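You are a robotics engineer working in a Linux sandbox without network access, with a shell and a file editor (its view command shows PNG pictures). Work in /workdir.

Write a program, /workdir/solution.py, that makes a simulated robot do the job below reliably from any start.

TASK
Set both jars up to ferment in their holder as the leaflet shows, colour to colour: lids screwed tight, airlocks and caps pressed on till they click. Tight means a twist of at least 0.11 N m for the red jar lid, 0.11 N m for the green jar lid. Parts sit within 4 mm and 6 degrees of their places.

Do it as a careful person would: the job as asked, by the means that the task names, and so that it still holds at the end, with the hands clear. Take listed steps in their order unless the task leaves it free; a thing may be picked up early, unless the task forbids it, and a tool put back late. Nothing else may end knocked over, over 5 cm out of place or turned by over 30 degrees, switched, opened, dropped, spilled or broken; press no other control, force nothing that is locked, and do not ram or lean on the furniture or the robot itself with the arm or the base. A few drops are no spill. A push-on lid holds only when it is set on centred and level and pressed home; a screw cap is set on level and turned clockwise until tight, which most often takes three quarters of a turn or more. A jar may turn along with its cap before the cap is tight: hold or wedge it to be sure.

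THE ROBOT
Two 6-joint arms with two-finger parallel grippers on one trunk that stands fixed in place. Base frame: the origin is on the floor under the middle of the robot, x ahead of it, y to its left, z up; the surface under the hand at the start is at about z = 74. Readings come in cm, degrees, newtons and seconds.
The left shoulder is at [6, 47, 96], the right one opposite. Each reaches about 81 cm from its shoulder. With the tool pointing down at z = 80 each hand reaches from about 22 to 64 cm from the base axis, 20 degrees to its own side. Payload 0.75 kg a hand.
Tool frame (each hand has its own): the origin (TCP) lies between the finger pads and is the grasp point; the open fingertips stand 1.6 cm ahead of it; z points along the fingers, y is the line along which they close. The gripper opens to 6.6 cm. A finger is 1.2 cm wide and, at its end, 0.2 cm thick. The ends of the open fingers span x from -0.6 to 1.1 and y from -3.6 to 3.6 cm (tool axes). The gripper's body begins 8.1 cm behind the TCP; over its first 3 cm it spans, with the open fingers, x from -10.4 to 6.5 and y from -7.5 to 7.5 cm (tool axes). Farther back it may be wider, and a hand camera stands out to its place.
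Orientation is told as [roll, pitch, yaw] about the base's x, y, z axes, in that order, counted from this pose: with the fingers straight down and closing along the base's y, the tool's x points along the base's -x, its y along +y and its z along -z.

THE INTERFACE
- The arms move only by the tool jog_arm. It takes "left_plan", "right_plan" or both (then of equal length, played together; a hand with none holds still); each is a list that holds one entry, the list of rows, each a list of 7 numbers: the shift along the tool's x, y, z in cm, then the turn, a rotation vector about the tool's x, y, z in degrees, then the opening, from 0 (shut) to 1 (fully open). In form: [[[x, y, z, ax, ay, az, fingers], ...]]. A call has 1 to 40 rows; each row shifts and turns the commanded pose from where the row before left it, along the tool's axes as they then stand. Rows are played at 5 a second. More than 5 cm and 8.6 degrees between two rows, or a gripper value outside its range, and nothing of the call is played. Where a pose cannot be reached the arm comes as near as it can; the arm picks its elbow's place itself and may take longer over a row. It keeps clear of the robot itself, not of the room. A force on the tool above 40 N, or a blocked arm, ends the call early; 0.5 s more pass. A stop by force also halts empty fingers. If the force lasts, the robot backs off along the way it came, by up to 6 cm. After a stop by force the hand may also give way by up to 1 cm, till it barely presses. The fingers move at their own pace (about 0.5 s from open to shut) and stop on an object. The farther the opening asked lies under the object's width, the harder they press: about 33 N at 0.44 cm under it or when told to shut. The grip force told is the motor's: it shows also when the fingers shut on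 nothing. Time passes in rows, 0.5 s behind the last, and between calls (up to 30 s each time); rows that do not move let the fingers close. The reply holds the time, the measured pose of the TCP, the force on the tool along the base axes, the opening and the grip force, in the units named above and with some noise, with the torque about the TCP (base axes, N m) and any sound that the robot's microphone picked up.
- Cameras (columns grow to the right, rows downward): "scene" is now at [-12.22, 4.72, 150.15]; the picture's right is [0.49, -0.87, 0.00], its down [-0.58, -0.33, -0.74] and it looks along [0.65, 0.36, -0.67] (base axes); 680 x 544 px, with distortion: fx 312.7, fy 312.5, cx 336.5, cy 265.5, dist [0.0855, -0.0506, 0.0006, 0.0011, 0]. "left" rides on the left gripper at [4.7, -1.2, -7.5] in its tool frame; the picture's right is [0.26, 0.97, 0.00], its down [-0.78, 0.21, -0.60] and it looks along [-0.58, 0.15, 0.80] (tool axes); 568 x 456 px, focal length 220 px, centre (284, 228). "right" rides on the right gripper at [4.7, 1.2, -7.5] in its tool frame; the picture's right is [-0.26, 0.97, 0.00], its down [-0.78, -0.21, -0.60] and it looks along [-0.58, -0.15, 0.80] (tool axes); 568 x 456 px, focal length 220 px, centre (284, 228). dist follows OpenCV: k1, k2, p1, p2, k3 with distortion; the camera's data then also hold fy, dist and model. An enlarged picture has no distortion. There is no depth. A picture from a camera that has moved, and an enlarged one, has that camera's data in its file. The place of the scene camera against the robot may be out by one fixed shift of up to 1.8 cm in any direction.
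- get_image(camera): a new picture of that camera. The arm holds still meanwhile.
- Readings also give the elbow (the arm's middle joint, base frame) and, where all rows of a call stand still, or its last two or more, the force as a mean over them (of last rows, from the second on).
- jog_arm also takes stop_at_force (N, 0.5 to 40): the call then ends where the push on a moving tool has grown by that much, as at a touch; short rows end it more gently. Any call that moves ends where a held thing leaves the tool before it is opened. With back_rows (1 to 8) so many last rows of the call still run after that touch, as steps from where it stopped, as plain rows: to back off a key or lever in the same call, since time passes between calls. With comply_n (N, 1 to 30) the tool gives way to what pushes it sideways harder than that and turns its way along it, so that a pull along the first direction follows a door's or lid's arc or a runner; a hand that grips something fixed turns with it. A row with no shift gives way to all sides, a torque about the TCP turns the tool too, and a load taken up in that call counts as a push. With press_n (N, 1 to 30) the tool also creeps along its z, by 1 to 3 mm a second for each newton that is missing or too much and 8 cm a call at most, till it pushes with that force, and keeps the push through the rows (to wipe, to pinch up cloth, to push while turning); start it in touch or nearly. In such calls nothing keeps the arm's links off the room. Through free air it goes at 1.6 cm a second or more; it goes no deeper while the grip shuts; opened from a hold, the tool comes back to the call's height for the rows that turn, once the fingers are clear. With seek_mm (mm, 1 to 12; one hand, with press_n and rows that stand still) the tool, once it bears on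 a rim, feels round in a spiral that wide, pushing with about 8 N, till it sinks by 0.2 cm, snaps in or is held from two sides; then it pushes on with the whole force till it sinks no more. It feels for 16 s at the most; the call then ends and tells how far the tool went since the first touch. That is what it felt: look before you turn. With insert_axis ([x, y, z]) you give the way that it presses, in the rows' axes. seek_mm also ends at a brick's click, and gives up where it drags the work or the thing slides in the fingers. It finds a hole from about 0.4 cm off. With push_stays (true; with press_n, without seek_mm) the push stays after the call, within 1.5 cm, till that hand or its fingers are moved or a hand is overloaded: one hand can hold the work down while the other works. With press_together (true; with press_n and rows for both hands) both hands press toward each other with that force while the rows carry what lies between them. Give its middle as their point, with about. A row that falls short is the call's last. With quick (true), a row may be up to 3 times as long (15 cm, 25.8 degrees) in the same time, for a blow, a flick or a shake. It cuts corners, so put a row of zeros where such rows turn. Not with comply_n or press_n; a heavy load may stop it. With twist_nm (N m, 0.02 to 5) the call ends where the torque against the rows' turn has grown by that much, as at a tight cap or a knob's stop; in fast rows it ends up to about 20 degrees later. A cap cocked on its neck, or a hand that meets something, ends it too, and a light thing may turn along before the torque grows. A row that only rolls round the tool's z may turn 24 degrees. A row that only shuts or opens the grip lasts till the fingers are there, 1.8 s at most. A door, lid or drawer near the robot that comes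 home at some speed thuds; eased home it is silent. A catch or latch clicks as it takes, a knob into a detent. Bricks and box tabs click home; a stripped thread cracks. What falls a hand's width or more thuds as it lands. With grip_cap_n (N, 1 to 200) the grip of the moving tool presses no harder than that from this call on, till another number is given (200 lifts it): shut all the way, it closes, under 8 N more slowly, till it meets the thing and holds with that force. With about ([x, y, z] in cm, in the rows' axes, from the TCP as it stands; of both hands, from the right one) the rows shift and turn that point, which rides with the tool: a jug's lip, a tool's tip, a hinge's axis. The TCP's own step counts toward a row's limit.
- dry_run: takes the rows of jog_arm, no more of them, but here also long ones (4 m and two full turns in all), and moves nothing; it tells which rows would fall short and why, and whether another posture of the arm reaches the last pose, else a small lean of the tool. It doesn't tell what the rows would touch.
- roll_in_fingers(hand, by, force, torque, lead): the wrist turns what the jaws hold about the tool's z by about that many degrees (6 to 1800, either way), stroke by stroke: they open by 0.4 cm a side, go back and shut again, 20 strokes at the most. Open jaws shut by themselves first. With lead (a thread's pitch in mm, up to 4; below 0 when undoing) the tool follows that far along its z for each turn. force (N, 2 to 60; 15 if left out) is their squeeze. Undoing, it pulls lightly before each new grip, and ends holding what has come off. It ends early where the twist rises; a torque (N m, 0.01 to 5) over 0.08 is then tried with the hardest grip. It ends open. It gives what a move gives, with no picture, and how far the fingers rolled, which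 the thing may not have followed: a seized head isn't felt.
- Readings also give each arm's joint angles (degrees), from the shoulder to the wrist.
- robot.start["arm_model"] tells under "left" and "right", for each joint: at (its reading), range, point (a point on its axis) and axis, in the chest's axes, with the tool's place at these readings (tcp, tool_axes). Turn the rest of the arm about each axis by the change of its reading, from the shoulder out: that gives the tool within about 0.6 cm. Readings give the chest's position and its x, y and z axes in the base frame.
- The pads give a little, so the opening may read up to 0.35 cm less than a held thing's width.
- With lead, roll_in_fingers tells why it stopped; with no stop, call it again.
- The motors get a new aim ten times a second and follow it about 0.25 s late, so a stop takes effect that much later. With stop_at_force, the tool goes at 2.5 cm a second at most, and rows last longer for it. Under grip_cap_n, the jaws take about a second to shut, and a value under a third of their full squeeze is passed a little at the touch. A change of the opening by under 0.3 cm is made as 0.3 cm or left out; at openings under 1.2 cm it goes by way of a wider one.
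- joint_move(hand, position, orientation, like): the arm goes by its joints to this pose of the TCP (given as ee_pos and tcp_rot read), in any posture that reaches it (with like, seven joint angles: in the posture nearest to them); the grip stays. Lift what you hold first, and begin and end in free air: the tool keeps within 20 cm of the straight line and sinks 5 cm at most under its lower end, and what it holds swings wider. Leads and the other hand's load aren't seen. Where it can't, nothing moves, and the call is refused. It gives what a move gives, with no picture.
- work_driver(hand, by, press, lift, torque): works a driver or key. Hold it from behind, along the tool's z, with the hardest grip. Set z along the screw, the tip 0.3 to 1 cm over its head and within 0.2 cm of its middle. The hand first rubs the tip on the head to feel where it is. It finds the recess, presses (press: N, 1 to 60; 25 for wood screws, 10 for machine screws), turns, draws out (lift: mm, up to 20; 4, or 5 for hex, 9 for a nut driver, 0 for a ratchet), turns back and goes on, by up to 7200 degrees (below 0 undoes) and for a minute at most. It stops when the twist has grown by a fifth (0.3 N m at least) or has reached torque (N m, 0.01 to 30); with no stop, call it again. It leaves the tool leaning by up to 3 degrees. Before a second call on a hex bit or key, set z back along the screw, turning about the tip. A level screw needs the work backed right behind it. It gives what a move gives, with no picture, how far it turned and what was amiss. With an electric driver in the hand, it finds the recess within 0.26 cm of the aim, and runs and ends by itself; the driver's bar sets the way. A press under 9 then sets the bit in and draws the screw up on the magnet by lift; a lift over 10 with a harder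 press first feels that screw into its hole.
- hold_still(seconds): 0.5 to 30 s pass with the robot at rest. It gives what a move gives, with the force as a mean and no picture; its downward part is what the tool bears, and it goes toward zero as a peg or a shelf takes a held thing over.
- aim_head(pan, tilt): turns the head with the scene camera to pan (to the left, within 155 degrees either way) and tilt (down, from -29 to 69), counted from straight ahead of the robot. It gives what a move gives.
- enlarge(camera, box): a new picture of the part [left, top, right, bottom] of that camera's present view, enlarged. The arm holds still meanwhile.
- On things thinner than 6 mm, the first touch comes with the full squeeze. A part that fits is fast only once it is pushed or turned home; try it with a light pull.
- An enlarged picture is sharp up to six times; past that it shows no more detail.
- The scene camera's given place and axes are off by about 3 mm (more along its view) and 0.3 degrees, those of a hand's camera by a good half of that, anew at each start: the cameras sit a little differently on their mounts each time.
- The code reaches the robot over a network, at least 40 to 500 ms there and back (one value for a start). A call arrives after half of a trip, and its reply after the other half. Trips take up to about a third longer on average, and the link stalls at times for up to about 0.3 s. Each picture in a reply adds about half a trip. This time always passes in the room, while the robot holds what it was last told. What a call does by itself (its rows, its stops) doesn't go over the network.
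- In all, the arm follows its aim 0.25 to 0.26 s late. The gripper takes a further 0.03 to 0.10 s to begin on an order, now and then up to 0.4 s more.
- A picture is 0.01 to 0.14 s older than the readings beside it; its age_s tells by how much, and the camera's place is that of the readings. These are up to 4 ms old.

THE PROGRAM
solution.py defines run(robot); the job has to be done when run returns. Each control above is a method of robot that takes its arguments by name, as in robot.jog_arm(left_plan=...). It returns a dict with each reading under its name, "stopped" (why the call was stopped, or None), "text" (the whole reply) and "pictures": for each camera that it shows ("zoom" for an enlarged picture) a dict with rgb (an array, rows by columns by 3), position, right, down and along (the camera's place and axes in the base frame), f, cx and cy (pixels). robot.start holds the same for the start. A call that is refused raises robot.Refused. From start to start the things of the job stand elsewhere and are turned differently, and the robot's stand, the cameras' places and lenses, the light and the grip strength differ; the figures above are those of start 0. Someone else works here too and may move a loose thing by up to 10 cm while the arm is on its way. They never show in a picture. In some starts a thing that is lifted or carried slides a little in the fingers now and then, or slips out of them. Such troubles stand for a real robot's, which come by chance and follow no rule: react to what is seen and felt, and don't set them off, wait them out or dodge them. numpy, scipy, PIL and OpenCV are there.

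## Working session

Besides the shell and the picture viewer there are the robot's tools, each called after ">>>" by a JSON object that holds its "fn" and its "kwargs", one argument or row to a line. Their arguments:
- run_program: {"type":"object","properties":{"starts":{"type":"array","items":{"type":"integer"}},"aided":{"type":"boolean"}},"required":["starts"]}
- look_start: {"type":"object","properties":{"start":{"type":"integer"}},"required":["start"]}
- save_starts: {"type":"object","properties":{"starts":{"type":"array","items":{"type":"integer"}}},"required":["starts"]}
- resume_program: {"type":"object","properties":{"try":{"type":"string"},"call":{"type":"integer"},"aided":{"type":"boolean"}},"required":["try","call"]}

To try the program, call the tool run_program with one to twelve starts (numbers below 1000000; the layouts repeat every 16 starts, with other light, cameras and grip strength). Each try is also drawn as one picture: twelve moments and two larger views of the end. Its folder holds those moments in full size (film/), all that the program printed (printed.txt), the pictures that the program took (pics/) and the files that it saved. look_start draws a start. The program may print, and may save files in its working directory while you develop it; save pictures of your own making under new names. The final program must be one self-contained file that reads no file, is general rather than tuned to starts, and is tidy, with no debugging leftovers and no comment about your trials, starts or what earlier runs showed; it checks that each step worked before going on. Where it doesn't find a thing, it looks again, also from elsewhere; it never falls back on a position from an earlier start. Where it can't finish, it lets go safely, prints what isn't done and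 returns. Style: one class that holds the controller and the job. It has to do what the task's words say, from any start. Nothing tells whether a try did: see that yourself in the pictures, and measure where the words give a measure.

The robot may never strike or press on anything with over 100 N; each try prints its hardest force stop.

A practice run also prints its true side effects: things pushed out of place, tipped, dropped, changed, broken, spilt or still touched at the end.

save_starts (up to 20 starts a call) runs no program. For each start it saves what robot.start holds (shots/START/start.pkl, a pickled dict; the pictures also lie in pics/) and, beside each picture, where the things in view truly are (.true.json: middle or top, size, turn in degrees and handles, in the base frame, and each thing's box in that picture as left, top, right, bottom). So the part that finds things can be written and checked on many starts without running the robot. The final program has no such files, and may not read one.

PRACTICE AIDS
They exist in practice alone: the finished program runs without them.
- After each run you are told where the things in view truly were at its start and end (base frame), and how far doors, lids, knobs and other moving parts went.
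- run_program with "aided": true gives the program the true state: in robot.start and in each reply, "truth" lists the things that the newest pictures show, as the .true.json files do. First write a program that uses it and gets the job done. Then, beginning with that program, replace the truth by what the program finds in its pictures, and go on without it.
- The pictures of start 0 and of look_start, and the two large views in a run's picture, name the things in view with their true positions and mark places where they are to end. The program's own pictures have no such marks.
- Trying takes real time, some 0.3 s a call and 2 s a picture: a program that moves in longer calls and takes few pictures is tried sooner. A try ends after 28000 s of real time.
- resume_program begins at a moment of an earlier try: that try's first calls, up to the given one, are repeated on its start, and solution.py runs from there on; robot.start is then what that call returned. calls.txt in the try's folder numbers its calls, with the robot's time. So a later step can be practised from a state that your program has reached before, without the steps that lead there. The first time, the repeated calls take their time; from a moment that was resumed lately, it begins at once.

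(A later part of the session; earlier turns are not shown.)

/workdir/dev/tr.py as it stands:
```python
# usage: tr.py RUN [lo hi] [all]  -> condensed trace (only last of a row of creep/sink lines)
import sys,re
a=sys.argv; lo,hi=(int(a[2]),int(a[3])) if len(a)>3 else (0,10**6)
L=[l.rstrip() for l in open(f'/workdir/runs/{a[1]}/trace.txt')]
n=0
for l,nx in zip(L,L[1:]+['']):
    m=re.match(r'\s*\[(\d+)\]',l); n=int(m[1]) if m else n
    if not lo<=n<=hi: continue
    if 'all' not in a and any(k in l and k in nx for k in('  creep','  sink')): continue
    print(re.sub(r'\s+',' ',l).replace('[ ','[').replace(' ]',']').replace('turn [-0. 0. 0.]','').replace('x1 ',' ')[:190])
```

```bash
cd /workdir/dev && python3 tr.py 035_start1 37 146; cat src/b_vision.py | sed -n 1,330p
```

```text
 [37] fit jarx3 q0.82 shift [0.1 -0.08 -0.13] turn [0.3 -0.2 0.3]
 errors [0.31 -0.2 -0.15 1.39 0.39 -4.03 -1.89 0.13 -0.22 -0.46 -0.06 0.03 0.25 0.01 0.03] gains [1. 1.08 1.21] bias [0.04 0.07 0. -0.06 0.16 0.02 0.02 -0.01 -0.21 0.04 -0.04 0.05]
[37] t95 cpu14 clear_ahead
 [37] red lid later costs 0.0
 [37] green lid later costs 0.5
 [37] green airlock later costs 1.9
 [37] weight later costs 0.0
 [37] red cap later costs 0.1
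 [37] green cap later costs 0.1
 [37] float later costs 0.5
[37] t95 cpu18 install jar green
 [37] tilt 40 cost 5.1
[37] t95 cpu18 pick jar
 [41] fit jar q0.70 shift [-0.09 -0.22 0.02] turn [0. -0. -0.]
 [43] grasp error [0.11 -0.05 0.05] force [2.1, 0.1, 1.9]
 [44] width 5.8
[47] t134 cpu19 line_up
 [51] fit jar q0.61 shift [0.06 0.07 0.03] turn [0.7 0.2 -0.]
 [51] fit jar q0.62 shift [0.06 0.06 0.03] turn [0.8 0.3 0.]
 [51] fit holder q0.58 shift [0.05 0.13 0.05] turn [-0.1 0. -0.]
 [51] miss [-0. 0.34 -2.38] radial -0.21 across 0.27 lean 0.3 steer -0.19 in -0.30 0.11
 [61] creep [0.04 -0.09 -0.31] behind 0.00 [-3.9, 2.0, -2.9]
 [63] fit jar q0.63 shift [0.01 0.02 -0.01] turn [-0.1 0.1 -0.]
 [63] fit jar q0.64 shift [0.01 0.02 -0.01] turn [-0.1 0.2 -0.]
 [63] fit holder q0.62 shift [0.01 0.01 0.] turn [-0. -0. -0.]
 [63] close miss [0.06 -0.1 -0.27] across -0.04
 [66] sink [0.06 -0.03 -0.16] behind 0.27 [-0.3, 0.3, -1.1]
[67] t162 cpu20 line_up
 [71] fit jar q0.63 shift [-0.01 -0.02 -0.] turn [0. -0.1 0.]
 [71] fit jar q0.62 shift [-0.01 -0.02 -0.] turn [0.1 -0.1 0.]
 [71] fit holder q0.57 shift [-0.02 -0.02 0.02] turn [-0.1 0.1 -0.1]
 [71] miss [-0.02 0.28 -2.34] radial -0.18 across 0.21 lean 0.5 steer -0.18 in -0.30 0.11
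 [79] creep [-0. -0.02 -0.34] behind 0.00 [2.1, -1.5, -1.6]
 [81] fit jar q0.63 shift [0. 0.02 -0.] turn [-0.1 0.1 -0.]
 [81] fit jar q0.63 shift [0. 0.02 -0.] turn [-0.1 0.1 -0.]
 [81] fit holder q0.62 shift [0.02 0.03 -0.] turn [0. -0. -0.]
 [81] close miss [0.13 -0.06 -0.15] across 0.03
 [85] sink [0.08 -0.04 0.18] behind 0.29 [-1.3, 1.8, -1.8]
[86] t189 cpu21 line_up
 [90] fit jar q0.64 shift [0. -0.03 0.] turn [0.1 -0. 0.]
 [90] fit jar q0.63 shift [0. -0.03 0.] turn [0.2 0. 0.]
 [90] fit holder q0.57 shift [-0.05 -0.01 -0.] turn [-0.1 0. -0.2]
 [90] miss [0.14 0.08 -2.51] radial 0.07 across 0.14 lean 0.2 steer -0.06 in -0.30 0.11
 [91] creep [-0.04 0.12 -2.64] behind 0.38 [7.0, -5.6, -4.8]
 [93] fit jar q0.62 shift [-0.01 0.01 0.] turn [-0.1 -0. -0.]
 [93] fit jar q0.62 shift [-0. 0.02 0.] turn [-0.1 -0. -0.]
 [93] fit holder q0.54 shift [-0. -0.01 0.] turn [0. -0. -0.]
 [93] close miss [-0.03 0.1 -2.65] across 0.06
 [94] creep [-0.13 0.13 -2.75] behind 0.35 [6.6, -5.7, -4.0]
 [96] fit jar q0.62 shift [0. 0. -0.] turn [-0.1 0. -0.]
 [96] fit jar q0.62 shift [0. 0. -0.] turn [-0.1 -0. -0.]
 [96] fit holder q0.56 shift [-0. -0. 0.] turn [-0. -0. -0.]
 [96] close miss [-0.12 0.12 -2.74] across 0.02
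[97] t204 cpu23 line_up
 [101] fit jar q0.63 shift [0. -0.01 -0.] turn [0.1 -0. 0.]
 [101] fit jar q0.63 shift [0.01 -0.01 -0.] turn [0.1 -0. 0.]
 [101] fit holder q0.60 shift [0.03 0.01 0.02] turn [-0.1 0. -0.2]
 [101] miss [0.19 0.11 -2.06] radial 0.09 across 0.20 lean 0.0 steer -0.05 in -0.30 0.11
 [108] creep [0.07 0. -0.48] behind 0.00 [-1.3, 0.8, -1.8]
 [110] fit jar q0.61 shift [-0. 0.01 -0.] turn [-0.1 0. -0.]
 [110] fit jar q0.61 shift [-0. 0.01 -0.] turn [-0.1 0. -0.]
 [110] fit holder q0.63 shift [0. 0. -0.] turn [-0. -0. -0.]
 [110] close miss [0.1 0. -0.43] across 0.06
 [122] sink [-0.06 -0.08 1.26] behind 0.32 [-0.8, 1.1, -1.4]
[123] t241 cpu23 line_up
 [124] ['stops so far: 1', 'stopped in row 7 (left hand): the arm was blocked; the commanded pose is now the measured one']
 [125] ['stops so far: 1']
 [125] TROUBLE the left arm was stopped: stopped in row 7 (left hand): the arm was blocked; the commanded pose is now the measured one
[125] t245 cpu23 free_hands
[125] t245 cpu23 take_stock
[125] t245 cpu23 survey
 [126] ['stops so far: 2', 'stopped in row 10 (left hand): the arm was blocked; the commanded pose is now the measured one']
 [127] ['stops so far: 2']
 [127] TROUBLE the left arm was stopped: stopped in row 10 (left hand): the arm was blocked; the commanded pose is now the measured one
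[127] t249 cpu24 free_hands
[127] t249 cpu24 take_stock
[127] t249 cpu24 survey
 [128] ['stops so far: 2']
 [129] ['stops so far: 2']
 [137] loose ['red jar', 'red lid', 'green lid', 'red airlock', 'green airlock', 'weight', 'weight', 'red cap', 'green cap', 'float', 'float']
[137] t264 cpu30 put_down jar
 [138] ['stops so far: 2']
 [139] ['stops so far: 2']
 [140] ['stops so far: 2']
 [141] ['stops so far: 2']
 [142] ['stops so far: 2']
 [143] ['stops so far: 2']
 [144] ['stops so far: 2']
 [145] fit jar q0.84 shift [0.07 -1.64 -0.02] turn [0. -0. -0.]
[145] t295 cpu31 install jar green
 [145] tilt 35 cost 5.4
[145] t295 cpu31 pick jar
 [146] ['stops so far: 2']
# ---------------------------------------------------------------- the things and their looks

# Round things stand on their origin, with z as their axis. profile: (radius, height) of the outside;
# rings: sharp circular edges; paint: (radius, height, colour) samples, None being the thing's own colour.
SHAPES = {
    "jar": Record(profile=[(2.97, 0.27), (2.97, 9.0), (2.555, 10.15), (2.555, 11.47)],
                  rings=[(2.565, 11.47), (2.225, 11.47), (2.975, 0.27)],
                  paint=[(1.5, 7.4, None), (1.3, 6.4, None), (2.4, 11.47, "pale")]),
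    "weight": Record(profile=[(2.06, 0.14), (2.06, 1.08), (0.685, 1.08), (0.685, 2.0), (0.805, 2.2), (0.805, 2.67),
                              (0.61, 2.88)],
                     rings=[(2.065, 0.14), (2.065, 1.08), (0.685, 1.16), (0.807, 2.67), (0.61, 2.88)],
                     paint=[(1.7, 0.8, "pale"), (0.4, 2.2, "pale")]),
    "lid": Record(profile=[(2.945, 0), (2.945, 1.6), (2.825, 1.74), (1.1, 1.76), (1.1, 2.89)],
                  rings=[(2.945, 0.035), (2.825, 1.74), (1.095, 1.79), (1.105, 2.88), (0.513, 2.89)],
                  paint=[(2.5, 0.4, None), (2.4, 1.4, None), (0.7, 2.5, "dark")]),
    "airlock": Record(profile=[(0.38, 0), (0.48, 0.2), (0.48, 1.5), (0.89, 1.5), (1.655, 2.225), (1.64, 2.555),
                               (1.64, 6.84)],
                      rings=[(0.38, 0.0), (0.89, 1.51), (1.655, 2.225), (1.637, 2.555), (1.637, 6.84), (1.36, 6.84)],
                      paint=[(0.2, 0.6, None), (1.2, 2.8, None), (1.2, 4.4, None), (1.2, 6.2, None)]),
    "float": Record(profile=[(0.985, 0), (0.985, 3.17)], rings=[(0.99, 0.085), (0.99, 2.79), (0.973, 3.17)],
                    paint=[(0.4, 1.4, "pale"), (0.6, 3.1, "pale"), (0.3, 3.1, "pale")]),
    "cap": Record(profile=[(1.987, 0.12), (1.987, 1.29)], rings=[(1.99, 0.14), (1.984, 1.29)],
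                  paint=[(1.6, 0.4, None), (1.4, 1.2, None)]),
}
# Wooden blocks: half length, half width, height; holes: distance from the middle and radius.
BLOCKS = {"holder": Record(size=(10.5, 5.0, 3.0), pitch=5.5, bore=3.05),
          "rack": Record(size=(6.0, 2.5, 2.0), pitch=3.5, bore=0.55)}
# Rings that show through a jar's glass: the top of the filling and the lower end of the neck.
JAR_INSIDE = [(2.76, 8.14), (2.25, 9.91)]
LEAFLET = Record(lean=27.0, height=26.5, depth=19.5)
COLOURS = ["red", "green", "beet", "bean", "pale", "dark", "wood"]
FILLING = {"red": "beet", "green": "bean"}
SLOPES = 8


def make_thing(kind, colour, p, R=np.eye(3)):
    return Record(kind=kind, colour=colour, p=np.array(p, float), R=R)


def moved(thing, shift, turn=np.eye(3), pivot=0.0):
    return make_thing(thing.kind, thing.colour, turn @ (thing.p - pivot) + pivot + shift, turn @ thing.R)


def own_colour(kind, colour):
    return None if kind in ("weight", "float") else colour


def name_of(thing):
    return f"{thing.colour} {thing.kind}" if thing.colour else thing.kind


def height(thing):
    return BLOCKS[thing.kind].size[2] if thing.kind in BLOCKS else SHAPES[thing.kind].profile[-1][1]


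def radius(thing):
    return max(r for r, _ in SHAPES[thing.kind].profile)


def point_on(thing, level):
    return thing.p + level * thing.R[:, 2]


def middle(thing):
    return point_on(thing, height(thing) / 2)


def is_lying(thing):
    return abs(thing.R[2, 2]) < 0.7


def circle(r, z, count, x=0.0):
    """Points and tangents."""
    angle = (np.arange(count) + 0.5) * 2 * np.pi / count
    c, s = np.cos(angle), np.sin(angle)
    return np.c_[x + r * c, r * s, np.full(count, z)], np.c_[-s, c, np.zeros(count)]


def segment(a, b, step):
    """Points and tangents."""
    a, b = np.array(a, float), np.array(b, float)
    count = max(2, int(np.linalg.norm(b - a) / step))
    return a + np.outer((np.arange(count) + 0.5) / count, b - a), np.tile(b - a, (count, 1))


def outline(thing, eye):
    """Points and tangents of the edges of a thing that show from eye."""
    eye = thing.R.T @ (eye - thing.p)
    if thing.kind in BLOCKS:
        block = BLOCKS[thing.kind]
        corners = np.array([(-1, -1, 1), (1, -1, 1), (1, 1, 1), (-1, 1, 1)]) * block.size
        parts = [segment(corners[i - 1], corners[i], 0.4) for i in range(4)]
        parts += [circle(block.bore, block.size[2], int(12 + 16 * block.bore), side * block.pitch) for side in (-1, 1)]
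        points, tangents = map(np.vstack, zip(*parts))
    else:
        shape = SHAPES[thing.kind]
        parts = [circle(r, z, int(np.clip(32 * r, 16, 64))) for r, z in shape.rings]
        for (r0, z0), (r1, z1) in zip(shape.profile, shape.profile[1:]):
            cosine = (r0 + (r1 - r0) * (eye[2] - z0) / (z1 - z0)) / span(eye) if z1 - z0 > 0.6 else 1.0
            for side in (-1, 1) if abs(cosine) < 0.97 else ():
                out = heading(bearing(eye) + side * np.degrees(np.arccos(cosine)))
                parts.append(segment(r0 * out + z0 * UP, r1 * out + z1 * UP, 0.2))
        points, tangents = map(np.vstack, zip(*parts))
        rays = points[:, None] + unit(eye - points)[:, None] * np.geomspace(0.1, 8, 16)[:, None]
        radii, levels = np.array(shape.profile).T
        seen = (span(rays) > np.interp(rays[..., 2], levels, radii, left=0, right=0) - 0.02).all(1)
        inside = [circle(r, z, 48) for r, z in JAR_INSIDE if thing.kind == "jar"]
        points, tangents = map(np.vstack, zip((points[seen], tangents[seen]), *inside))
    return points @ thing.R.T + thing.p, tangents @ thing.R.T


def paint(thing):
    """Points of a thing and the colour (index) that a picture should show at each."""
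    if thing.kind in BLOCKS:
        block = BLOCKS[thing.kind]
        x, y, z = np.array(block.size) - [0.6, 0.6, 0]
        patches = [(segment((-x, y, z), (x, y, z), 2)[0], "wood"), (segment((0, -y, z), (0, y, z), 1)[0], "wood")]
        for side, colour in ((-1, "red"), (1, "green")):
            if thing.kind == "holder":
                patches.append((segment((2.7 * side, -4, z), (8.3 * side, -4, z), 0.4)[0], colour))
            else:
                patches.append((circle(0.15, z, 6, side * block.pitch)[0], "dark"))
    else:
        own = FILLING[thing.colour] if thing.kind == "jar" else thing.colour
        patches = [(circle(r, z, int(5 + 5 * r))[0], colour or own) for r, z, colour in SHAPES[thing.kind].paint]
    points = np.vstack([points for points, _ in patches]) @ thing.R.T + thing.p
    return points, np.concatenate([np.full(len(points), COLOURS.index(colour)) for points, colour in patches])


# ---------------------------------------------------------------- pictures

def project(camera, points):
    local = (np.atleast_2d(points) - camera.eye) @ camera.axes.T
    return camera.f * local[:, :2] / np.maximum(local[:, 2:], 0.1) + camera.centre


def back_project(camera, pixels, level):
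    rays = np.c_[(np.atleast_2d(pixels) - camera.centre) / camera.f, np.ones(len(pixels))] @ camera.axes
    return camera.eye + rays * (level - camera.eye[2]) / np.minimum(rays[:, 2:], -1e-3)


def pixel_motion(camera, points, pivot):
    """How the points' pixels follow a shift and a turn about pivot (points x 2 x 6)."""
    local = (points - camera.eye) @ camera.axes.T
    depth = np.maximum(local[:, 2, None, None], 0.1)
    shift = camera.f / depth * (camera.axes[:2] - local[:, :2, None] / depth * camera.axes[2])
    return np.concatenate([shift, np.radians(np.cross((points - pivot)[:, None], shift))], axis=2)


def camera_of(picture):
    return Record(eye=np.array(picture["position"], float), f=float(picture["f"]),
                  axes=np.array([picture["right"], picture["down"], picture["along"]], float),
                  centre=np.array([picture["cx"], picture["cy"]]) - 0.5, size=np.array(picture["rgb"].shape[1::-1]),
                  rgb=picture["rgb"])


def white_balance(rgb):
    """Gains that give the table's wood its usual colour and brightness."""
    hue, saturation, value = cv2.split(cv2.cvtColor(rgb.astype(np.float32), cv2.COLOR_RGB2HSV))
    wood = (hue > 14) & (hue < 45) & (saturation > 0.3) & (value > 50)
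    if wood.mean() < 0.05:
        return np.ones(3, np.float32)
    return (np.array([153, 108, 72]) / np.median(rgb[wood], axis=0)).astype(np.float32)


def make_view(camera, rgb, gains):
    """A picture with its cues: one map for each slope of edge and for each colour."""
    view = Record(**{**vars(camera), "rgb": rgb}, blurred={})
    view.image = cv2.GaussianBlur(rgb * gains, (0, 0), 1.0)
    view.light = cv2.GaussianBlur(view.image, (0, 0), 6) + 20
    view.hidden = ~cv2.erode(rgb.any(2).astype(np.uint8), np.ones((5, 5))).astype(bool)
    dx, dy = (opponent(cv2.Sobel(view.image, -1, *order) / 4 / view.light) for order in ((1, 0), (0, 1)))
    xx, yy, xy = (dx * dx).sum(2), (dy * dy).sum(2), (dx * dy).sum(2)
    slope, strength = np.arctan2(2 * xy, xx - yy), np.minimum(np.sqrt(xx + yy) / 0.12, 1)
    cues = [strength * np.clip(4 * np.cos(slope - np.float32(2 * np.pi * k / SLOPES)) - 2.6, 0, 1) for k in range(SLOPES)]
    hue, saturation, value = cv2.split(cv2.cvtColor(view.image, cv2.COLOR_RGB2HSV))
    hue, lit = (hue + 120) % 360 - 120, value > 15
    cues += [lit & (abs(hue) < 12) & (saturation > 0.45), lit & (abs(hue - 120) < 32) & (saturation > 0.25),
             lit & (abs(hue + 9) < 25) & (saturation > 0.15), lit & (abs(hue - 68) < 24) & (saturation > 0.15),
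             (saturation < 0.27) & (value > 85), value < np.maximum(62, 0.5 * view.light.max(2)),
             (abs(hue - 30) < 15) & (saturation > 0.25)]
    view.cues = (np.dstack(cues) * 255).astype(np.uint8)
    return view


def opponent(rgb):
    return rgb @ np.array([[1 / 3, 1.5, 0], [1 / 3, -1.5, 1], [1 / 3, 0, -1]], np.float32)


def colour_map(view, colour):
    return view.cues[..., SLOPES + COLOURS.index(colour)] > 0


def silhouette(view, thing, margin):
    points = outline(thing, view.eye)[0]
    return hull_mask(view, np.vstack([points, points - height(thing) * UP]) if thing.kind in BLOCKS else points, margin)


def hull_mask(view, points, margin):
    hull = cv2.convexHull(np.clip(project(view, points), -5000, 5000).astype(np.int32))
    mask = cv2.fillConvexPoly(np.zeros(view.hidden.shape, np.uint8), hull, 1)
    return cv2.polylines(mask, [hull], True, 1, 2 * margin + 1) > 0


def hide(view, mask):
    """Takes a region out of the evidence."""
    view.hidden = view.hidden | mask
    view.blurred = {}


def sample(view, blur, pixels, channels):
    """Cues (0 to 1) at the pixels; what is hidden or outside the picture counts as doubtful."""
    if blur not in view.blurred:
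        cues = np.pad(np.where(view.hidden[..., None], 90, view.cues), ((1, 1), (1, 1), (0, 0)), constant_values=90)
        view.blurred[blur] = cv2.GaussianBlur(cues, (0, 0), blur)
    column, row = np.moveaxis(np.clip(pixels + 1.5, 0, view.size + 1).astype(int), -1, 0)
    return view.blurred[blur][row, column, channels] / 255


def in_frame(camera, points, margin):
    pixels = project(camera, points)
    inside = ((pixels >= margin) & (pixels < camera.size - margin)).all(1)
    return inside & ((points - camera.eye) @ camera.axes[2] > 1)


def shows(view, points):
    seen = in_frame(view, points, 4)
    column, row = project(view, points[seen]).astype(int).T
    seen[seen] = ~view.hidden[row, column]
    return seen


def edge_model(view, things, pivot):
    """The things' visible edge points, with their pixels, normals and pixel motions."""
    points, tangents = map(np.vstack, zip(*[outline(thing, view.eye) for thing in things]))
    motion = pixel_motion(view, points, pivot)
    normals = unit(np.einsum("nij,nj->ni", motion[..., :3], tangents))[:, ::-1] * [1, -1]
    return points, project(view, points), normals, motion


def template(view, things, most):
    """Points of the things, the cue that each should meet, and its weight."""
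    points, _, normals, _ = edge_model(view, things, things[0].p)
    spots, colours = map(np.concatenate, zip(*[paint(thing) for thing in things]))
    slopes = np.round(np.arctan2(normals[:, 1], normals[:, 0]) * SLOPES / np.pi).astype(int) % SLOPES
    edges = np.flatnonzero(in_frame(view, points, -20))
    edges = edges[::len(edges) // most + 1]
    weights = np.r_[np.full(len(edges), 0.6 / max(len(edges), 1)), np.full(len(spots), 0.4 / len(spots))]
    return np.vstack([points[edges], spots]), np.r_[slopes[edges], SLOPES + colours], weights


def search(view, things, freedom, pivot, tries, random):
    """The shift and turn about pivot, within about twice its freedom, that lays the things best on the cues."""
    points, channels, weights = template(view, things, 250)
    pixels = project(view, points).astype(np.float32)
    motion = (pixel_motion(view, points, pivot) @ freedom).astype(np.float32)
    best, scatter = np.zeros(6), np.eye(6)
    for count in (tries, tries // 3, tries // 3, tries // 3, tries // 3):
        guesses = np.vstack([best, random.standard_normal((count, 6)) @ np.linalg.cholesky(scatter).T + best])
        flow = (guesses.astype(np.float32) @ motion.reshape(-1, 6).T).reshape(len(guesses), -1, 2)
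        wander = np.median(flow.std(0))
        blur = 6 if wander > 20 else 3 if wander > 7 else 1.5
        scores = sample(view, blur, pixels + flow, channels) @ weights - 0.003 * (guesses ** 2).sum(1)
        elite = guesses[np.argsort(-scores)[:16]]
        best = elite[0]
        scatter = (elite - best).T @ (elite - best) / len(elite) + np.eye(6) / 900
    return freedom @ best


def edge_offsets(view, pixels, normals, reach):
    """Distance along each normal to the likeliest edge nearby, and that edge's strength."""
    steps = np.arange(-2 * reach - 2, 2 * reach + 2.1, 0.5)

    def along(image, aside):
        at = (pixels + aside * normals[:, ::-1] * [1, -1])[:, None] + normals[:, None] * steps[:, None]
        return cv2.remap(image, at.astype(np.float32), None, cv2.INTER_LINEAR, borderMode=cv2.BORDER_REPLICATE)

    colour = sum(along(view.image, aside) for aside in (-1.5, 0, 1.5)) / 3
    strength = np.linalg.norm(opponent((colour[:, 4:] - colour[:, :-4]) / along(view.light, 0)[:, 2:-2]), axis=2)
    before, here, after = strength[:, :-2], strength[:, 1:-1], strength[:, 2:]
    steps = steps[3:-3]
    merit = ((here >= before) & (here > after)) * np.minimum(here, 0.3) * np.exp(-0.5 * (steps / reach) ** 2)
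    pick = np.arange(len(pixels)), merit.argmax(1)
    peak = 0.25 * (before - after)[pick] / np.minimum((before - 2 * here + after)[pick], -1e-6)
    return steps[pick[1]] + np.clip(peak, -0.5, 0.5), np.where(merit[pick] > 0, here[pick], 0)


def fit(view, things, spread, pivot, yaw=0.0, tries=(1200, 600, 600)):
    """Fits the things, as one body, to the picture: as they stand, and after a search with each number of tries.

    spread says how far they may shift along and turn about (at pivot) the base axes turned by yaw. The result
    holds the moved things, that shift and turn, and a quality from 0 to 1: how much of their edges and colours
    the picture confirms.
    """
    freedom, random = np.kron(np.eye(2), rotation(0, 0, yaw)) * np.maximum(spread, 1e-3), np.random.default_rng(0)
    stiffness = np.linalg.inv(freedom @ freedom.T)
    guesses = [np.zeros(6)] + [search(view, things, freedom, pivot, count, random) for count in tries]
    return max((settle(view, things, guess, stiffness, pivot) for guess in guesses), key=lambda result: result.merit)


def settle(view, things, guess, stiffness, pivot):
    """Draws the things from a guessed shift and turn on to the nearest edges."""
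    shift, turn = guess[:3], rotation(*guess[3:])
    result = Record(things=things, shift=shift, turn=turn, quality=0.0, merit=-1.0, thing=things[0])
    for reach in (5, 4, 3, 2, 2, 1.5):
        points, pixels, normals, motion = edge_model(view, [moved(t, shift, turn, pivot) for t in things], pivot + shift)
        seen = shows(view, points)
        if seen.sum() < 20:
            return result
        slope = np.einsum("ni,nij->nj", normals[seen], motion[seen])
        offset, strength = edge_offsets(view, pixels[seen], normals[seen], reach)
        step = np.zeros(6)
        for _ in range(6):
            weight = np.minimum(strength / 0.1, 1) / (1 + (3 * (offset - slope @ step) / reach) ** 2) / 4
            step = np.linalg.solve(slope.T * weight @ slope + stiffness,
                                   slope.T * weight @ offset - stiffness @ np.r_[shift, rotvec(turn)])
        shift, turn = shift + step[:3], rotation(*step[3:]) @ turn
    things = [moved(t, shift, turn, pivot) for t in things]
    spots, colours = map(np.concatenate, zip(*[paint(thing) for thing in things]))
    met = (abs(offset - slope @ step) < 1.3) & (strength > 0.03)
    painted = sample(view, 1.5, project(view, spots), SLOPES + colours)[shows(view, spots)]
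    quality = 0.6 * met.sum() / (len(met) + 0.15 * (~seen).sum()) + 0.4 * painted.sum() / (len(painted) + 1)
    change = np.r_[shift, rotvec(turn)]
    return Record(things=things, shift=shift, turn=turn, quality=quality, thing=things[0],
                  merit=quality - 0.004 * change @ stiffness @ change)
```

```bash
cd /workdir/dev && cat fits.py && python3 fits.py 035_start6 '495<n<520' 4
```

```text
# usage: fits.py RUN 'filter on d,i' cols  -> overlays of logged fits
import sys,pickle,glob; sys.path.insert(0,'/workdir/dev')
from util import sheet
exec(''.join(open(f).read() for f in sorted(glob.glob('/workdir/dev/src/*.py'))))
np.set_printoptions(precision=2,suppress=True,linewidth=200)
PICS={}
def load(run):
    L=pickle.load(open(f'/workdir/runs/{run}/log.pkl','rb'))
    PICS[run]=sorted(glob.glob(f'/workdir/runs/{run}/pics/*.png'),key=lambda f:int(f.split('/')[-1].split('_')[0]))[-L[-1]['count']:]
    return L
def view_of(run,d):
    rgb=cv2.imread(PICS[run][d['pic']])[...,::-1].copy()
    v=make_view(Record(**d['cam']),rgb,d['gains']); hide(v,np.unpackbits(d['hidden'])[:rgb.shape[0]*rgb.shape[1]].reshape(rgb.shape[:2])>0); return v
def overlay(v,things,im=None,col=(0,255,255),scale=1):
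    if im is None:
        im=v.rgb.copy(); im[v.hidden]=im[v.hidden]*.6+[0,0,60]
        if scale>1: im=cv2.resize(im,None,fx=scale,fy=scale,interpolation=cv2.INTER_CUBIC)
    for t in things:
        for u in project(v,outline(t,v.eye)[0]):
            if abs(u).max()<5000: cv2.circle(im,tuple(int(round(x*16)) for x in (u+.5)*scale-.5),14,col,-1,cv2.LINE_AA,4)
    return im
def label(im,s):
    im=im[::-1,::-1].copy(); cv2.putText(im,s,(5,22),0,.7,(0,0,0),4); cv2.putText(im,s,(5,22),0,.7,(255,255,0),2); return im
def show(ims,c):
    w=min(ims[0].shape[1],1700//c); sheet(ims,c,size=(w,w*456//568))
if __name__=='__main__':
    run=sys.argv[1]; P={}
    for i,d in enumerate(x for x in load(run) if x['type']=='fit'):
        n=d['n']; k=d['things'][0].kind
        if eval(sys.argv[2]): P.setdefault(d['pic'],[]).append(d)
    ims=[]
    for pic,D in P.items():
        v=view_of(run,D[0]); im=None
        for d,col in zip(D,[(0,255,255),(255,0,255),(255,255,0),(0,0,255)]*3): im=overlay(v,d['out'],im,col)
        ims.append(label(im,f"{D[0]['n']} "+' '.join(f"{d['things'][0].kind}{d['quality']:.2f}" for d in D)))
    show(ims,int(sys.argv[3]) if len(sys.argv)>3 else 4)
```

View /workdir/pics/a.png

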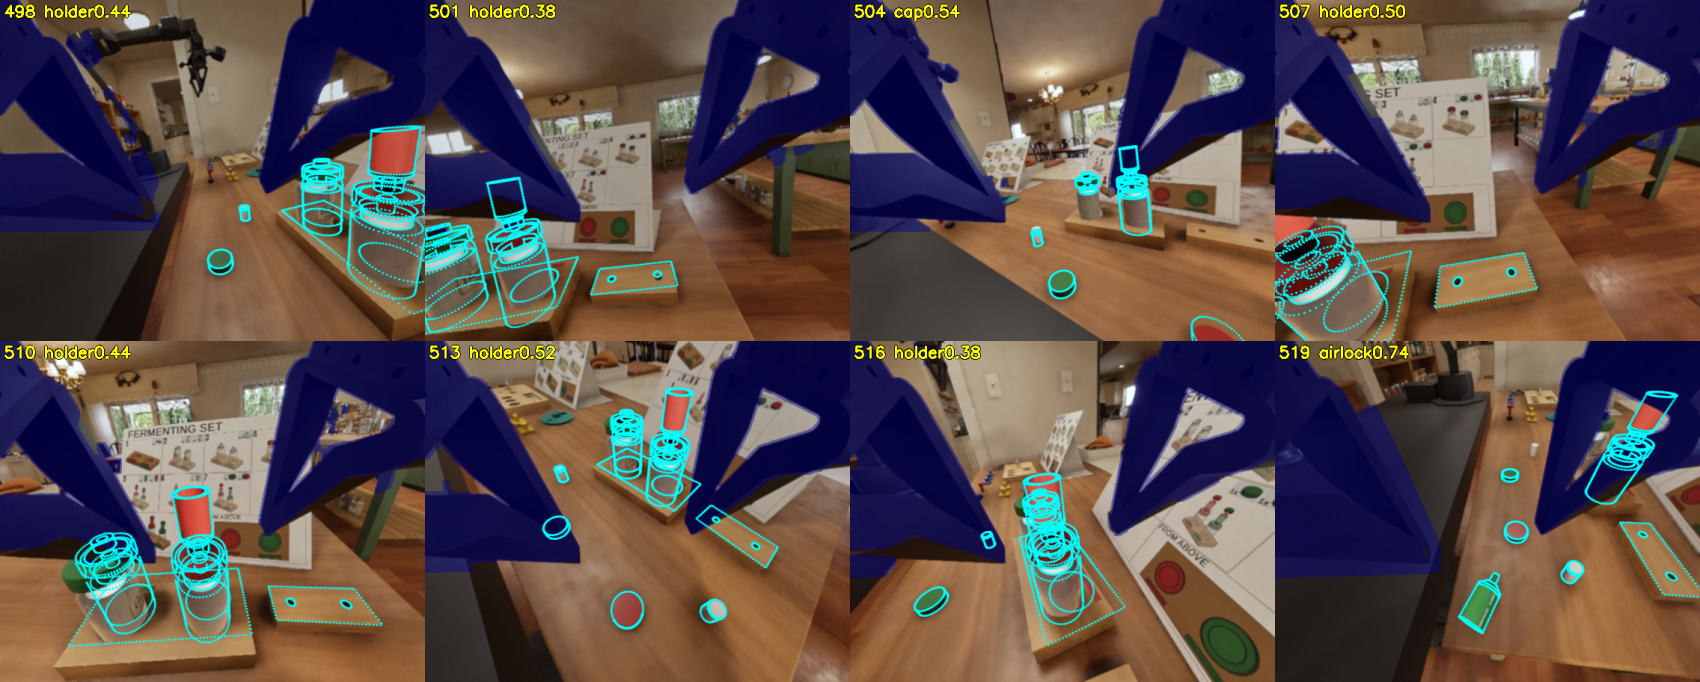

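```bash
cd /workdir/dev && python3 tr.py 035_start1 51 123 all | grep -v "fit " ; python3 tr.py 035_start1 146 191 all | grep -v -E "fit |stops so"
```

```text
 [51] miss [-0. 0.34 -2.38] radial -0.21 across 0.27 lean 0.3 steer -0.19 in -0.30 0.11
 [52] creep [-0.02 0.17 -1.97] behind 0.00 [1.7, -0.9, -2.1]
 [53] creep [-0.02 0.13 -1.73] behind 0.01 [1.5, -1.5, -0.9]
 [54] creep [0.02 0.05 -1.38] behind 0.00 [1.0, -0.7, -1.7]
 [55] creep [0.05 -0.01 -1.09] behind 0.00 [-1.8, 1.1, -1.5]
 [56] creep [0. -0. -0.87] behind 0.04 [-0.1, -0.8, -1.1]
 [57] creep [-0.06 -0.05 -0.68] behind 0.10 [1.4, -1.6, -1.6]
 [58] creep [-0.04 -0.1 -0.58] behind 0.00 [0.4, -0.3, -1.7]
 [59] creep [0. -0.08 -0.42] behind 0.00 [1.7, -1.6, -2.1]
 [60] creep [0.04 -0.1 -0.35] behind 0.00 [-2.3, 2.5, -1.5]
 [61] creep [0.04 -0.09 -0.31] behind 0.00 [-3.9, 2.0, -2.9]
 [63] close miss [0.06 -0.1 -0.27] across -0.04
 [64] sink [0.07 -0.08 -0.22] behind 0.08 [-0.9, 0.2, -1.9]
 [65] sink [0.08 -0.07 -0.18] behind 0.16 [-0.2, 0.2, -1.8]
 [66] sink [0.06 -0.03 -0.16] behind 0.27 [-0.3, 0.3, -1.1]
[67] t162 cpu20 line_up
 [71] miss [-0.02 0.28 -2.34] radial -0.18 across 0.21 lean 0.5 steer -0.18 in -0.30 0.11
 [72] creep [0.06 0.14 -1.94] behind 0.00 [0.8, -2.1, -1.7]
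 [73] creep [-0.01 0.06 -1.75] behind 0.07 [1.8, -1.9, -0.7]
 [74] creep [-0.02 0.04 -1.49] behind 0.06 [1.8, -1.2, -1.1]
 [75] creep [0.01 0.03 -1.08] behind 0.00 [-0.2, -0.6, -2.2]
 [76] creep [-0.08 -0.05 -0.85] behind 0.03 [2.5, -1.7, -1.4]
 [77] creep [-0.1 -0.01 -0.62] behind 0.06 [1.8, -0.9, -1.2]
 [78] creep [-0.04 -0.01 -0.54] behind 0.00 [1.2, -1.1, -0.5]
 [79] creep [-0. -0.02 -0.34] behind 0.00 [2.1, -1.5, -1.6]
 [81] close miss [0.13 -0.06 -0.15] across 0.03
 [82] sink [0.14 -0.08 0.09] behind 0.00 [-0.2, -0.3, -2.0]
 [83] sink [0.14 -0.07 0.12] behind 0.10 [-1.1, 1.7, -1.5]
 [84] sink [0.1 -0.06 0.15] behind 0.20 [-0.8, 0.9, -1.2]
 [85] sink [0.08 -0.04 0.18] behind 0.29 [-1.3, 1.8, -1.8]
[86] t189 cpu21 line_up
 [90] miss [0.14 0.08 -2.51] radial 0.07 across 0.14 lean 0.2 steer -0.06 in -0.30 0.11
 [91] creep [-0.04 0.12 -2.64] behind 0.38 [7.0, -5.6, -4.8]
 [93] close miss [-0.03 0.1 -2.65] across 0.06
 [94] creep [-0.13 0.13 -2.75] behind 0.35 [6.6, -5.7, -4.0]
 [96] close miss [-0.12 0.12 -2.74] across 0.02
[97] t204 cpu23 line_up
 [101] miss [0.19 0.11 -2.06] radial 0.09 across 0.20 lean 0.0 steer -0.05 in -0.30 0.11
 [102] creep [0.1 -0.02 -1.82] behind 0.01 [-0.4, 0.3, -2.1]
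 [103] creep [0.02 0. -1.61] behind 0.06 [-0.3, -0.6, -1.5]
 [104] creep [-0.02 0.01 -1.35] behind 0.05 [1.0, -0.8, -2.0]
 [105] creep [-0.07 -0.04 -1.12] behind 0.08 [1.9, -1.4, -0.8]
 [106] creep [-0.08 -0.08 -0.82] behind 0.03 [1.7, -0.2, -1.0]
 [107] creep [-0.04 -0.09 -0.63] behind 0.10 [2.1, -1.5, -1.1]
 [108] creep [0.07 0. -0.48] behind 0.00 [-1.3, 0.8, -1.8]
 [110] close miss [0.1 0. -0.43] across 0.06
 [111] sink [0.12 -0.02 -0.32] behind 0.00 [1.9, -1.0, -1.9]
 [112] sink [0.14 -0. -0.26] behind 0.00 [0.3, 0.3, -1.3]
 [113] sink [0.17 -0.01 -0.19] behind 0.00 [0.5, -0.4, -2.0]
 [114] sink [0.19 -0.03 -0.14] behind 0.00 [-0.4, -1.4, -1.7]
 [115] sink [0.12 -0.1 -0.1] behind 0.09 [-4.3, 1.9, -2.6]
 [116] sink [0.07 -0.12 0.06] behind 0.06 [-3.2, 2.2, -2.5]
 [117] sink [0.03 -0.1 0.06] behind 0.18 [-1.1, 0.3, -1.8]
 [118] sink [0.03 -0.12 0.25] behind 0.12 [-1.9, 1.6, -1.0]
 [119] sink [0.1 -0.16 0.6] behind 0.00 [-3.8, 3.3, -1.5]
 [120] sink [0.09 -0.15 0.87] behind 0.00 [-4.2, 2.1, -1.8]
 [121] sink [0.12 -0.18 1.33] behind 0.00 [-6.2, 4.3, -2.4]
 [122] sink [-0.06 -0.08 1.26] behind 0.32 [-0.8, 1.1, -1.4]
[123] t241 cpu23 line_up
 [151] grasp error [-0.24 0.03 -0.11] force [-4.3, 0.6, 2.0]
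 [152] width 5.85
[155] t322 cpu31 line_up
 [159] miss [0.14 0.12 -2.23] radial 0.04 across 0.18 lean 0.4 steer -0.02 in -0.21 0.13
 [160] creep [-0.01 -0.01 -1.78] behind 0.00 [1.8, -1.4, -0.8]
 [161] creep [0.01 -0.01 -1.56] behind 0.03 [-1.3, 0.7, -1.8]
 [162] creep [-0.02 -0.02 -1.23] behind 0.00 [2.1, -1.6, -1.2]
 [163] creep [0.01 -0.05 -0.91] behind 0.00 [1.8, -2.1, -1.9]
 [164] creep [-0.01 -0.04 -0.7] behind 0.04 [-0.6, 0.3, -1.9]
 [165] creep [-0.03 -0.05 -0.55] behind 0.11 [0.2, 0.6, -1.2]
 [166] creep [-0.01 -0.09 -0.49] behind 0.05 [-0.3, -0.3, -1.8]
 [167] creep [-0. -0.11 -0.43] behind 0.00 [-1.6, 1.1, -2.3]
 [168] creep [0.03 -0.14 -0.2] behind 0.00 [-2.8, 3.2, -2.0]
 [169] creep [0.07 -0.06 -0.18] behind 0.00 [-5.0, 4.4, -1.9]
 [171] close miss [0.1 -0.04 -0.17] across 0.03
 [172] sink [0.18 0.08 -0.1] behind 0.07 [1.3, -0.3, -1.8]
 [173] sink [0.17 0.01 0.15] behind 0.00 [-3.9, 3.5, -2.4]
 [174] sink [0.11 0.02 0.17] behind 0.10 [-2.6, 1.2, -2.8]
 [175] sink [-0.03 -0.02 0.19] behind 0.21 [-0.3, 0.1, -1.9]
 [176] sink [-0.02 -0.05 0.36] behind 0.16 [1.3, -1.8, -1.2]
 [177] sink [0.04 -0.1 0.65] behind 0.00 [-1.7, 0.5, -1.3]
 [178] sink [0.02 -0.11 0.89] behind 0.02 [-2.5, 1.9, -1.7]
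 [179] sink [0.06 -0.16 1.48] behind 0.00 [-6.8, 4.2, -2.6]
 [180] sink [-0.03 -0.12 1.52] behind 0.22 [-2.9, 2.5, -1.7]
 [181] sink [-0.01 -0.13 1.86] behind 0.13 [-2.8, 2.4, -1.7]
 [182] sink [-0.02 -0.07 2.13] behind 0.11 [-6.0, 4.0, -1.3]
 [183] sink [-0.06 -0.04 2.13] behind 0.18 [-8.8, 5.7, 0.3]
 [184] sink [-0.11 0.01 2.15] behind 0.22 [-1.4, 1.9, 2.6]
[189] t371 cpu32 check
[191] t372 cpu33 install jar red
 [191] tilt 25 cost 0.0
[191] t372 cpu33 pick jar
```

```bash
cd /workdir/dev && cat track.py; python3 track.py 035_start1 "bean jar" 60 126 1 | tail -70
```

```text
# usage: track.py RUN name [lo hi] -> true path of a thing
import sys,pickle,numpy as np
L=pickle.load(open(f'/workdir/runs/{sys.argv[1]}/log.pkl','rb')); lo,hi=map(int,sys.argv[3:5]) if len(sys.argv)>3 else (0,1e9); last={}; step=float(sys.argv[5]) if len(sys.argv)>5 else .5
for d in L:
    if d['type']=='call' and lo<=d['n']<=hi and d['reply'].get('truth'):
        T=[t for t in d['reply']['truth'] if t['name']==sys.argv[2]]
        for i,t in enumerate(T):
            c=np.array(t['centre'])
            if all(np.linalg.norm(c-x)>step for x in last.values()): print(d['n'],t['centre'],'tilt',t['tilt'],'yaw',t['yaw'],'tcp',d['reply'].get('left_ee_pos'),d['reply'].get('left_opening')); last[i]=c
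60 [61.1, 6.6, 83.0] tilt 0 yaw 81.0 tcp [60.8, 6.26, 84.97] 5.8
67 [61.4, 6.2, 83.9] tilt 1 yaw 81.0 tcp [61.05, 5.91, 85.9] 5.8
68 [61.4, 5.7, 87.2] tilt 1 yaw 81.0 tcp [61.12, 5.41, 89.13] 5.8
69 [61.2, 6.2, 85.1] tilt 1 yaw 81.0 tcp [60.96, 5.9, 87.09] 5.8
75 [61.1, 6.5, 83.8] tilt 1 yaw 81.0 tcp [60.82, 6.22, 85.72] 5.8
80 [60.9, 6.6, 82.8] tilt 1 yaw 81.0 tcp [60.67, 6.36, 84.8] 5.8
86 [61.3, 6.4, 83.7] tilt 1 yaw 81.0 tcp [60.96, 6.07, 85.66] 5.8
87 [61.2, 5.9, 85.7] tilt 0 yaw 81.0 tcp [60.91, 5.54, 87.69] 5.8
98 [61.3, 5.7, 87.2] tilt 1 yaw 81.0 tcp [61.05, 5.44, 89.18] 5.8
99 [61.1, 6.2, 84.8] tilt 0 yaw 81.0 tcp [60.83, 5.94, 86.81] 5.8
105 [61.3, 6.5, 83.8] tilt 0 yaw 81.0 tcp [60.98, 6.15, 85.79] 5.8
114 [61.0, 6.5, 82.8] tilt 0 yaw 81.0 tcp [60.69, 6.16, 84.81] 5.8
120 [61.1, 6.6, 81.8] tilt 1 yaw 81.0 tcp [60.79, 6.27, 83.8] 5.8
124 [60.8, 6.2, 83.0] tilt 3 yaw 81.0 tcp [60.56, 5.81, 84.99] 5.8
126 [61.3, 10.9, 83.0] tilt 2 yaw 84.0 tcp [61.1, 10.59, 84.99] 5.8
```

```bash
cd /workdir/dev && python3 tr.py 035_start1 745 915 | grep -v -E "fit |stops so" | cut -c1-130
```

```text
 [746] grasp error [-0.08 -0.16 0.02] force [-4.3, 6.9, 2.2]
 [747] width 3.9
[749] t1427 cpu75 line_up
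 [753] miss [0.06 -0.04 -1.89] radial 0.07 across 0.00 lean 0.7 steer 0.04 in -0.05 0.30
 [754] creep [-0.02 -0.04 -1.73] behind 0.10 [1.8, -0.7, 2.2]
 [755] creep [-0.01 -0.04 -1.26] behind 0.00 [2.4, -1.4, 2.2]
 [756] creep [-0.06 -0.04 -1.08] behind 0.08 [1.0, -1.9, 2.4]
 [757] creep [-0.02 -0.09 -0.54] behind 0.00 [1.6, -1.3, 1.6]
 [758] creep [0.07 -0.01 -0.5] behind 0.00 [-2.8, 2.4, 0.2]
 [760] close miss [0.08 0.04 -0.46] across 0.08
 [761] creep [0.01 -0. -0.38] behind 0.00 [0.3, 1.2, 0.8]
 [763] close miss [0.03 -0.02 -0.33] across 0.01
 [764] sink [0.02 -0.02 -0.28] behind 0.08 [1.6, -1.3, 1.8]
 [765] sink [-0.02 0.01 -0.26] behind 0.19 [2.9, -2.4, 2.3]
 [766] sink [-0.02 0.03 -0.2] behind 0.25 [0.8, -0.4, 1.3]
[767] t1451 cpu76 line_up
 [771] miss [0.02 0.04 -1.69] radial -0.01 across 0.04 lean 0.4 steer -0.01 in -0.04 0.30
 [775] miss [0.1 0.2 -1.8] radial -0.03 across 0.22 lean 0.2 steer -0.02 in -0.04 0.30
 [779] miss [-0.03 0.24 -1.92] radial -0.17 across 0.17 lean 0.1 steer -0.10 in -0.04 0.30
 [783] miss [0.11 0.09 -1.92] radial 0.04 across 0.14 lean 0.2 steer 0.02 in -0.04 0.30
 [784] creep [0.01 0.13 -1.7] behind 0.03 [1.0, 0.0, 2.7]
 [785] creep [0.07 -0.01 -1.13] behind 0.00 [2.7, -2.1, 2.4]
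 [786] creep [-0.04 0.02 -1.12] behind 0.24 [1.8, -1.5, 1.6]
 [787] creep [-0.1 0.03 -0.83] behind 0.20 [0.7, -0.7, 1.7]
 [788] creep [-0.1 -0.02 -0.32] behind 0.00 [2.1, -1.7, 2.2]
 [789] creep [-0.07 -0.03 -0.27] behind 0.00 [1.5, -0.8, 1.8]
 [790] creep [-0.07 -0.05 -0.17] behind 0.00 [2.0, -1.4, 1.2]
 [791] creep [-0.04 -0.05 -0.11] behind 0.00 [3.3, -2.0, 2.4]
 [793] close miss [-0.04 0. -0.02] across -0.02
 [794] sink [-0.05 0.01 -0.01] behind 0.12 [-1.0, 1.2, 3.3]
 [795] sink [-0.06 0.04 -0.01] behind 0.25 [-0.1, 0.7, 3.9]
 [796] sink [-0.07 0.05 -0.02] behind 0.37 [0.0, -0.4, 2.9]
[797] t1495 cpu79 line_up
 [801] miss [0.2 0.08 -1.86] radial 0.12 across 0.18 lean 0.2 steer 0.07 in -0.04 0.31
 [802] creep [0.13 0.03 -1.55] behind 0.00 [1.2, -1.0, 1.5]
 [803] creep [0. 0.01 -1.23] behind 0.00 [-0.3, 1.1, 0.8]
 [804] creep [-0.03 0.01 -1.] behind 0.03 [1.6, -1.8, 2.5]
 [805] creep [-0. -0.01 -0.61] behind 0.00 [2.0, -1.6, 2.1]
 [806] creep [0.04 -0.06 -0.28] behind 0.00 [2.5, -2.0, 2.2]
 [808] close miss [0.05 -0.06 -0.2] across -0.01
 [809] sink [0.01 -0.04 -0.18] behind 0.11 [0.1, -0.6, 0.5]
 [810] sink [-0. -0.07 -0.15] behind 0.21 [-2.0, 1.9, -0.2]
 [811] sink [-0.05 -0.04 -0.07] behind 0.25 [0.1, -0.3, 2.0]
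[812] t1516 cpu80 line_up
 [816] miss [0.2 0.12 -1.94] radial 0.09 across 0.22 lean 0.3 steer 0.06 in -0.03 0.31
 [817] creep [0.05 0.05 -1.55] behind 0.00 [1.3, -2.2, 1.6]
 [818] creep [-0.01 0.01 -1.38] behind 0.09 [2.6, -1.5, 2.8]
 [819] creep [0.05 -0.05 -0.95] behind 0.00 [2.7, -1.9, 2.3]
 [820] creep [0.01 -0.04 -0.54] behind 0.00 [1.8, -1.6, 2.3]
 [821] creep [0.02 -0.05 -0.43] behind 0.00 [-2.2, 2.0, 0.2]
 [823] close miss [0.02 -0.05 -0.4] across -0.03
 [824] sink [-0.01 -0.06 -0.33] behind 0.06 [-0.6, -0.1, 1.8]
 [825] sink [-0.01 -0.07 -0.28] behind 0.01 [-1.0, 0.7, 1.5]
 [826] sink [-0.02 -0.07 -0.26] behind 0.00 [-1.1, 0.6, 2.0]
 [827] sink [-0.02 -0.09 -0.22] behind 0.00 [-1.2, 1.3, 0.7]
 [828] sink [-0.02 -0.06 -0.18] behind 0.00 [-2.8, 2.9, 0.0]
 [829] sink [0. -0.03 -0.16] behind 0.00 [-3.8, 3.5, -1.0]
 [830] sink [-0.01 0.01 -0.18] behind 0.15 [-1.8, 1.1, 0.5]
 [831] sink [-0.06 0.06 -0.16] behind 0.26 [2.5, -0.2, 2.3]
[832] t1544 cpu81 line_up
 [836] miss [-0.04 0.21 -1.76] radial -0.16 across 0.14 lean 0.2 steer -0.11 in -0.03 0.31
 [840] miss [0.03 0.28 -1.85] radial -0.14 across 0.24 lean 0.3 steer -0.09 in -0.03 0.31
 [844] miss [0.04 0.14 -2.12] radial -0.05 across 0.14 lean 0.1 steer -0.03 in -0.03 0.31
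 [848] miss [-0.02 0.16 -1.91] radial -0.11 across 0.12 lean 0.4 steer -0.07 in -0.03 0.31
 [849] creep [-0.06 0.12 -1.45] behind 0.00 [-0.4, -0.3, 2.7]
 [850] creep [-0.06 0.08 -1.1] behind 0.00 [1.9, -1.8, 3.5]
 [851] creep [-0.09 0.02 -0.78] behind 0.00 [1.4, -2.0, 2.4]
 [852] creep [-0.14 0.06 -0.69] behind 0.17 [2.0, -1.8, 2.3]
 [853] creep [-0.13 0.02 -0.37] behind 0.05 [2.1, -2.5, 1.7]
 [854] creep [-0.11 0.01 -0.31] behind 0.00 [1.1, -1.5, 1.6]
 [855] creep [-0.13 0.02 -0.24] behind 0.00 [1.2, -0.2, 2.3]
 [856] creep [-0.1 0. -0.18] behind 0.00 [1.5, -0.7, 2.1]
 [857] creep [-0.09 -0.01 -0.13] behind 0.00 [0.2, -1.4, 0.9]
 [859] close miss [-0.1 -0.01 -0.06] across -0.07
 [860] sink [-0.13 0.01 -0.02] behind 0.08 [2.8, -1.9, 2.9]
 [861] sink [-0.13 -0.01 0.02] behind 0.17 [1.5, -1.5, 3.2]
 [862] sink [-0.19 0.1 0.05] behind 0.27 [3.5, -2.8, 7.0]
[863] t1590 cpu83 line_up
 [867] miss [0.16 -0. -1.87] radial 0.13 across 0.09 lean 0.7 steer 0.08 in -0.03 0.31
 [868] creep [0.1 0.03 -1.75] behind 0.14 [0.5, -0.9, 1.8]
 [869] creep [-0.06 0.04 -1.53] behind 0.17 [1.4, -1.6, 2.4]
 [870] creep [-0.04 0.01 -1.15] behind 0.05 [1.4, -0.8, 1.9]
 [871] creep [0.03 -0.05 -0.55] behind 0.00 [2.0, -1.3, 1.8]
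 [872] creep [0.04 -0.08 -0.5] behind 0.03 [1.3, -0.3, 0.7]
 [874] close miss [0.04 -0.06 -0.47] across -0.03
 [875] sink [0.01 -0.01 -0.31] behind 0.00 [-3.4, 2.4, 0.2]
 [876] sink [-0.02 -0.02 -0.18] behind 0.00 [1.1, -1.0, 1.7]
 [877] sink [-0.07 0.01 -0.17] behind 0.12 [1.2, -1.4, 1.6]
 [878] sink [-0.07 0.02 -0.01] behind 0.09 [1.5, -1.1, 3.2]
 [879] sink [-0.11 0.04 -0.01] behind 0.22 [0.8, -0.9, 3.4]
 [880] sink [-0.19 0.06 0.09] behind 0.25 [2.5, -1.7, 5.1]
 [881] sink [-0.21 0.07 0.09] behind 0.36 [2.9, -2.5, 5.8]
[882] t1617 cpu84 line_up
 [886] slid
 [886] miss [0.15 0.05 -2.05] radial 0.09 across 0.13 lean 5.0 steer 0.05 in -0.02 0.31
 [890] miss [0.17 0.17 -1.83] radial 0.04 across 0.24 lean 0.3 steer 0.02 in -0.02 0.31
 [891] creep [-0.01 0.06 -1.57] behind 0.00 [-0.7, 0.3, 1.1]
 [892] creep [-0.04 0.05 -1.32] behind 0.01 [1.2, -1.6, 2.3]
 [893] creep [0.01 -0.01 -0.99] behind 0.00 [1.2, -1.5, 2.7]
 [894] creep [-0.03 -0.04 -0.76] behind 0.03 [1.7, -0.9, 2.3]
 [895] creep [0. -0.06 -0.51] behind 0.03 [2.3, -1.6, 1.7]
 [897] close miss [0.01 -0.05 -0.44] across -0.03
 [898] sink [0.01 -0.04 -0.04] behind 0.00 [-4.7, 3.2, -0.6]
 [899] sink [-0.04 -0.02 -0.04] behind 0.13 [2.6, -1.5, 1.4]
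 [900] sink [0. -0.04 0.14] behind 0.08 [2.0, -0.3, 1.9]
 [901] sink [-0.01 -0.04 0.19] behind 0.15 [2.4, -1.5, 2.4]
 [902] sink [-0.02 -0.03 0.25] behind 0.21 [1.9, -0.9, 2.5]
 [903] sink [-0.06 -0.06 0.48] behind 0.11 [2.0, -2.5, 2.7]
 [904] sink [-0.05 -0.02 0.59] behind 0.13 [0.5, 0.0, 2.6]
[904] t1648 cpu86 press
 [905] push 3.0 [-0.04 0.02 -0.1] [-0.8, 0.8, 7.4]
 [906] push 5.5 [-0.06 0.04 -0.1] [-5.3, 3.8, 6.2]
 [907] push 8.0 [-0.08 0.06 -0.13] [4.1, -2.7, 14.4]
 [908] push 10.5 [-0.17 0.09 -0.2] [-2.6, 2.7, 11.5]
[913] t1662 cpu86 check
[915] t1663 cpu86 install cap red
[915] t1663 cpu88 ferry cap
[915] t1663 cpu88 pick cap
```

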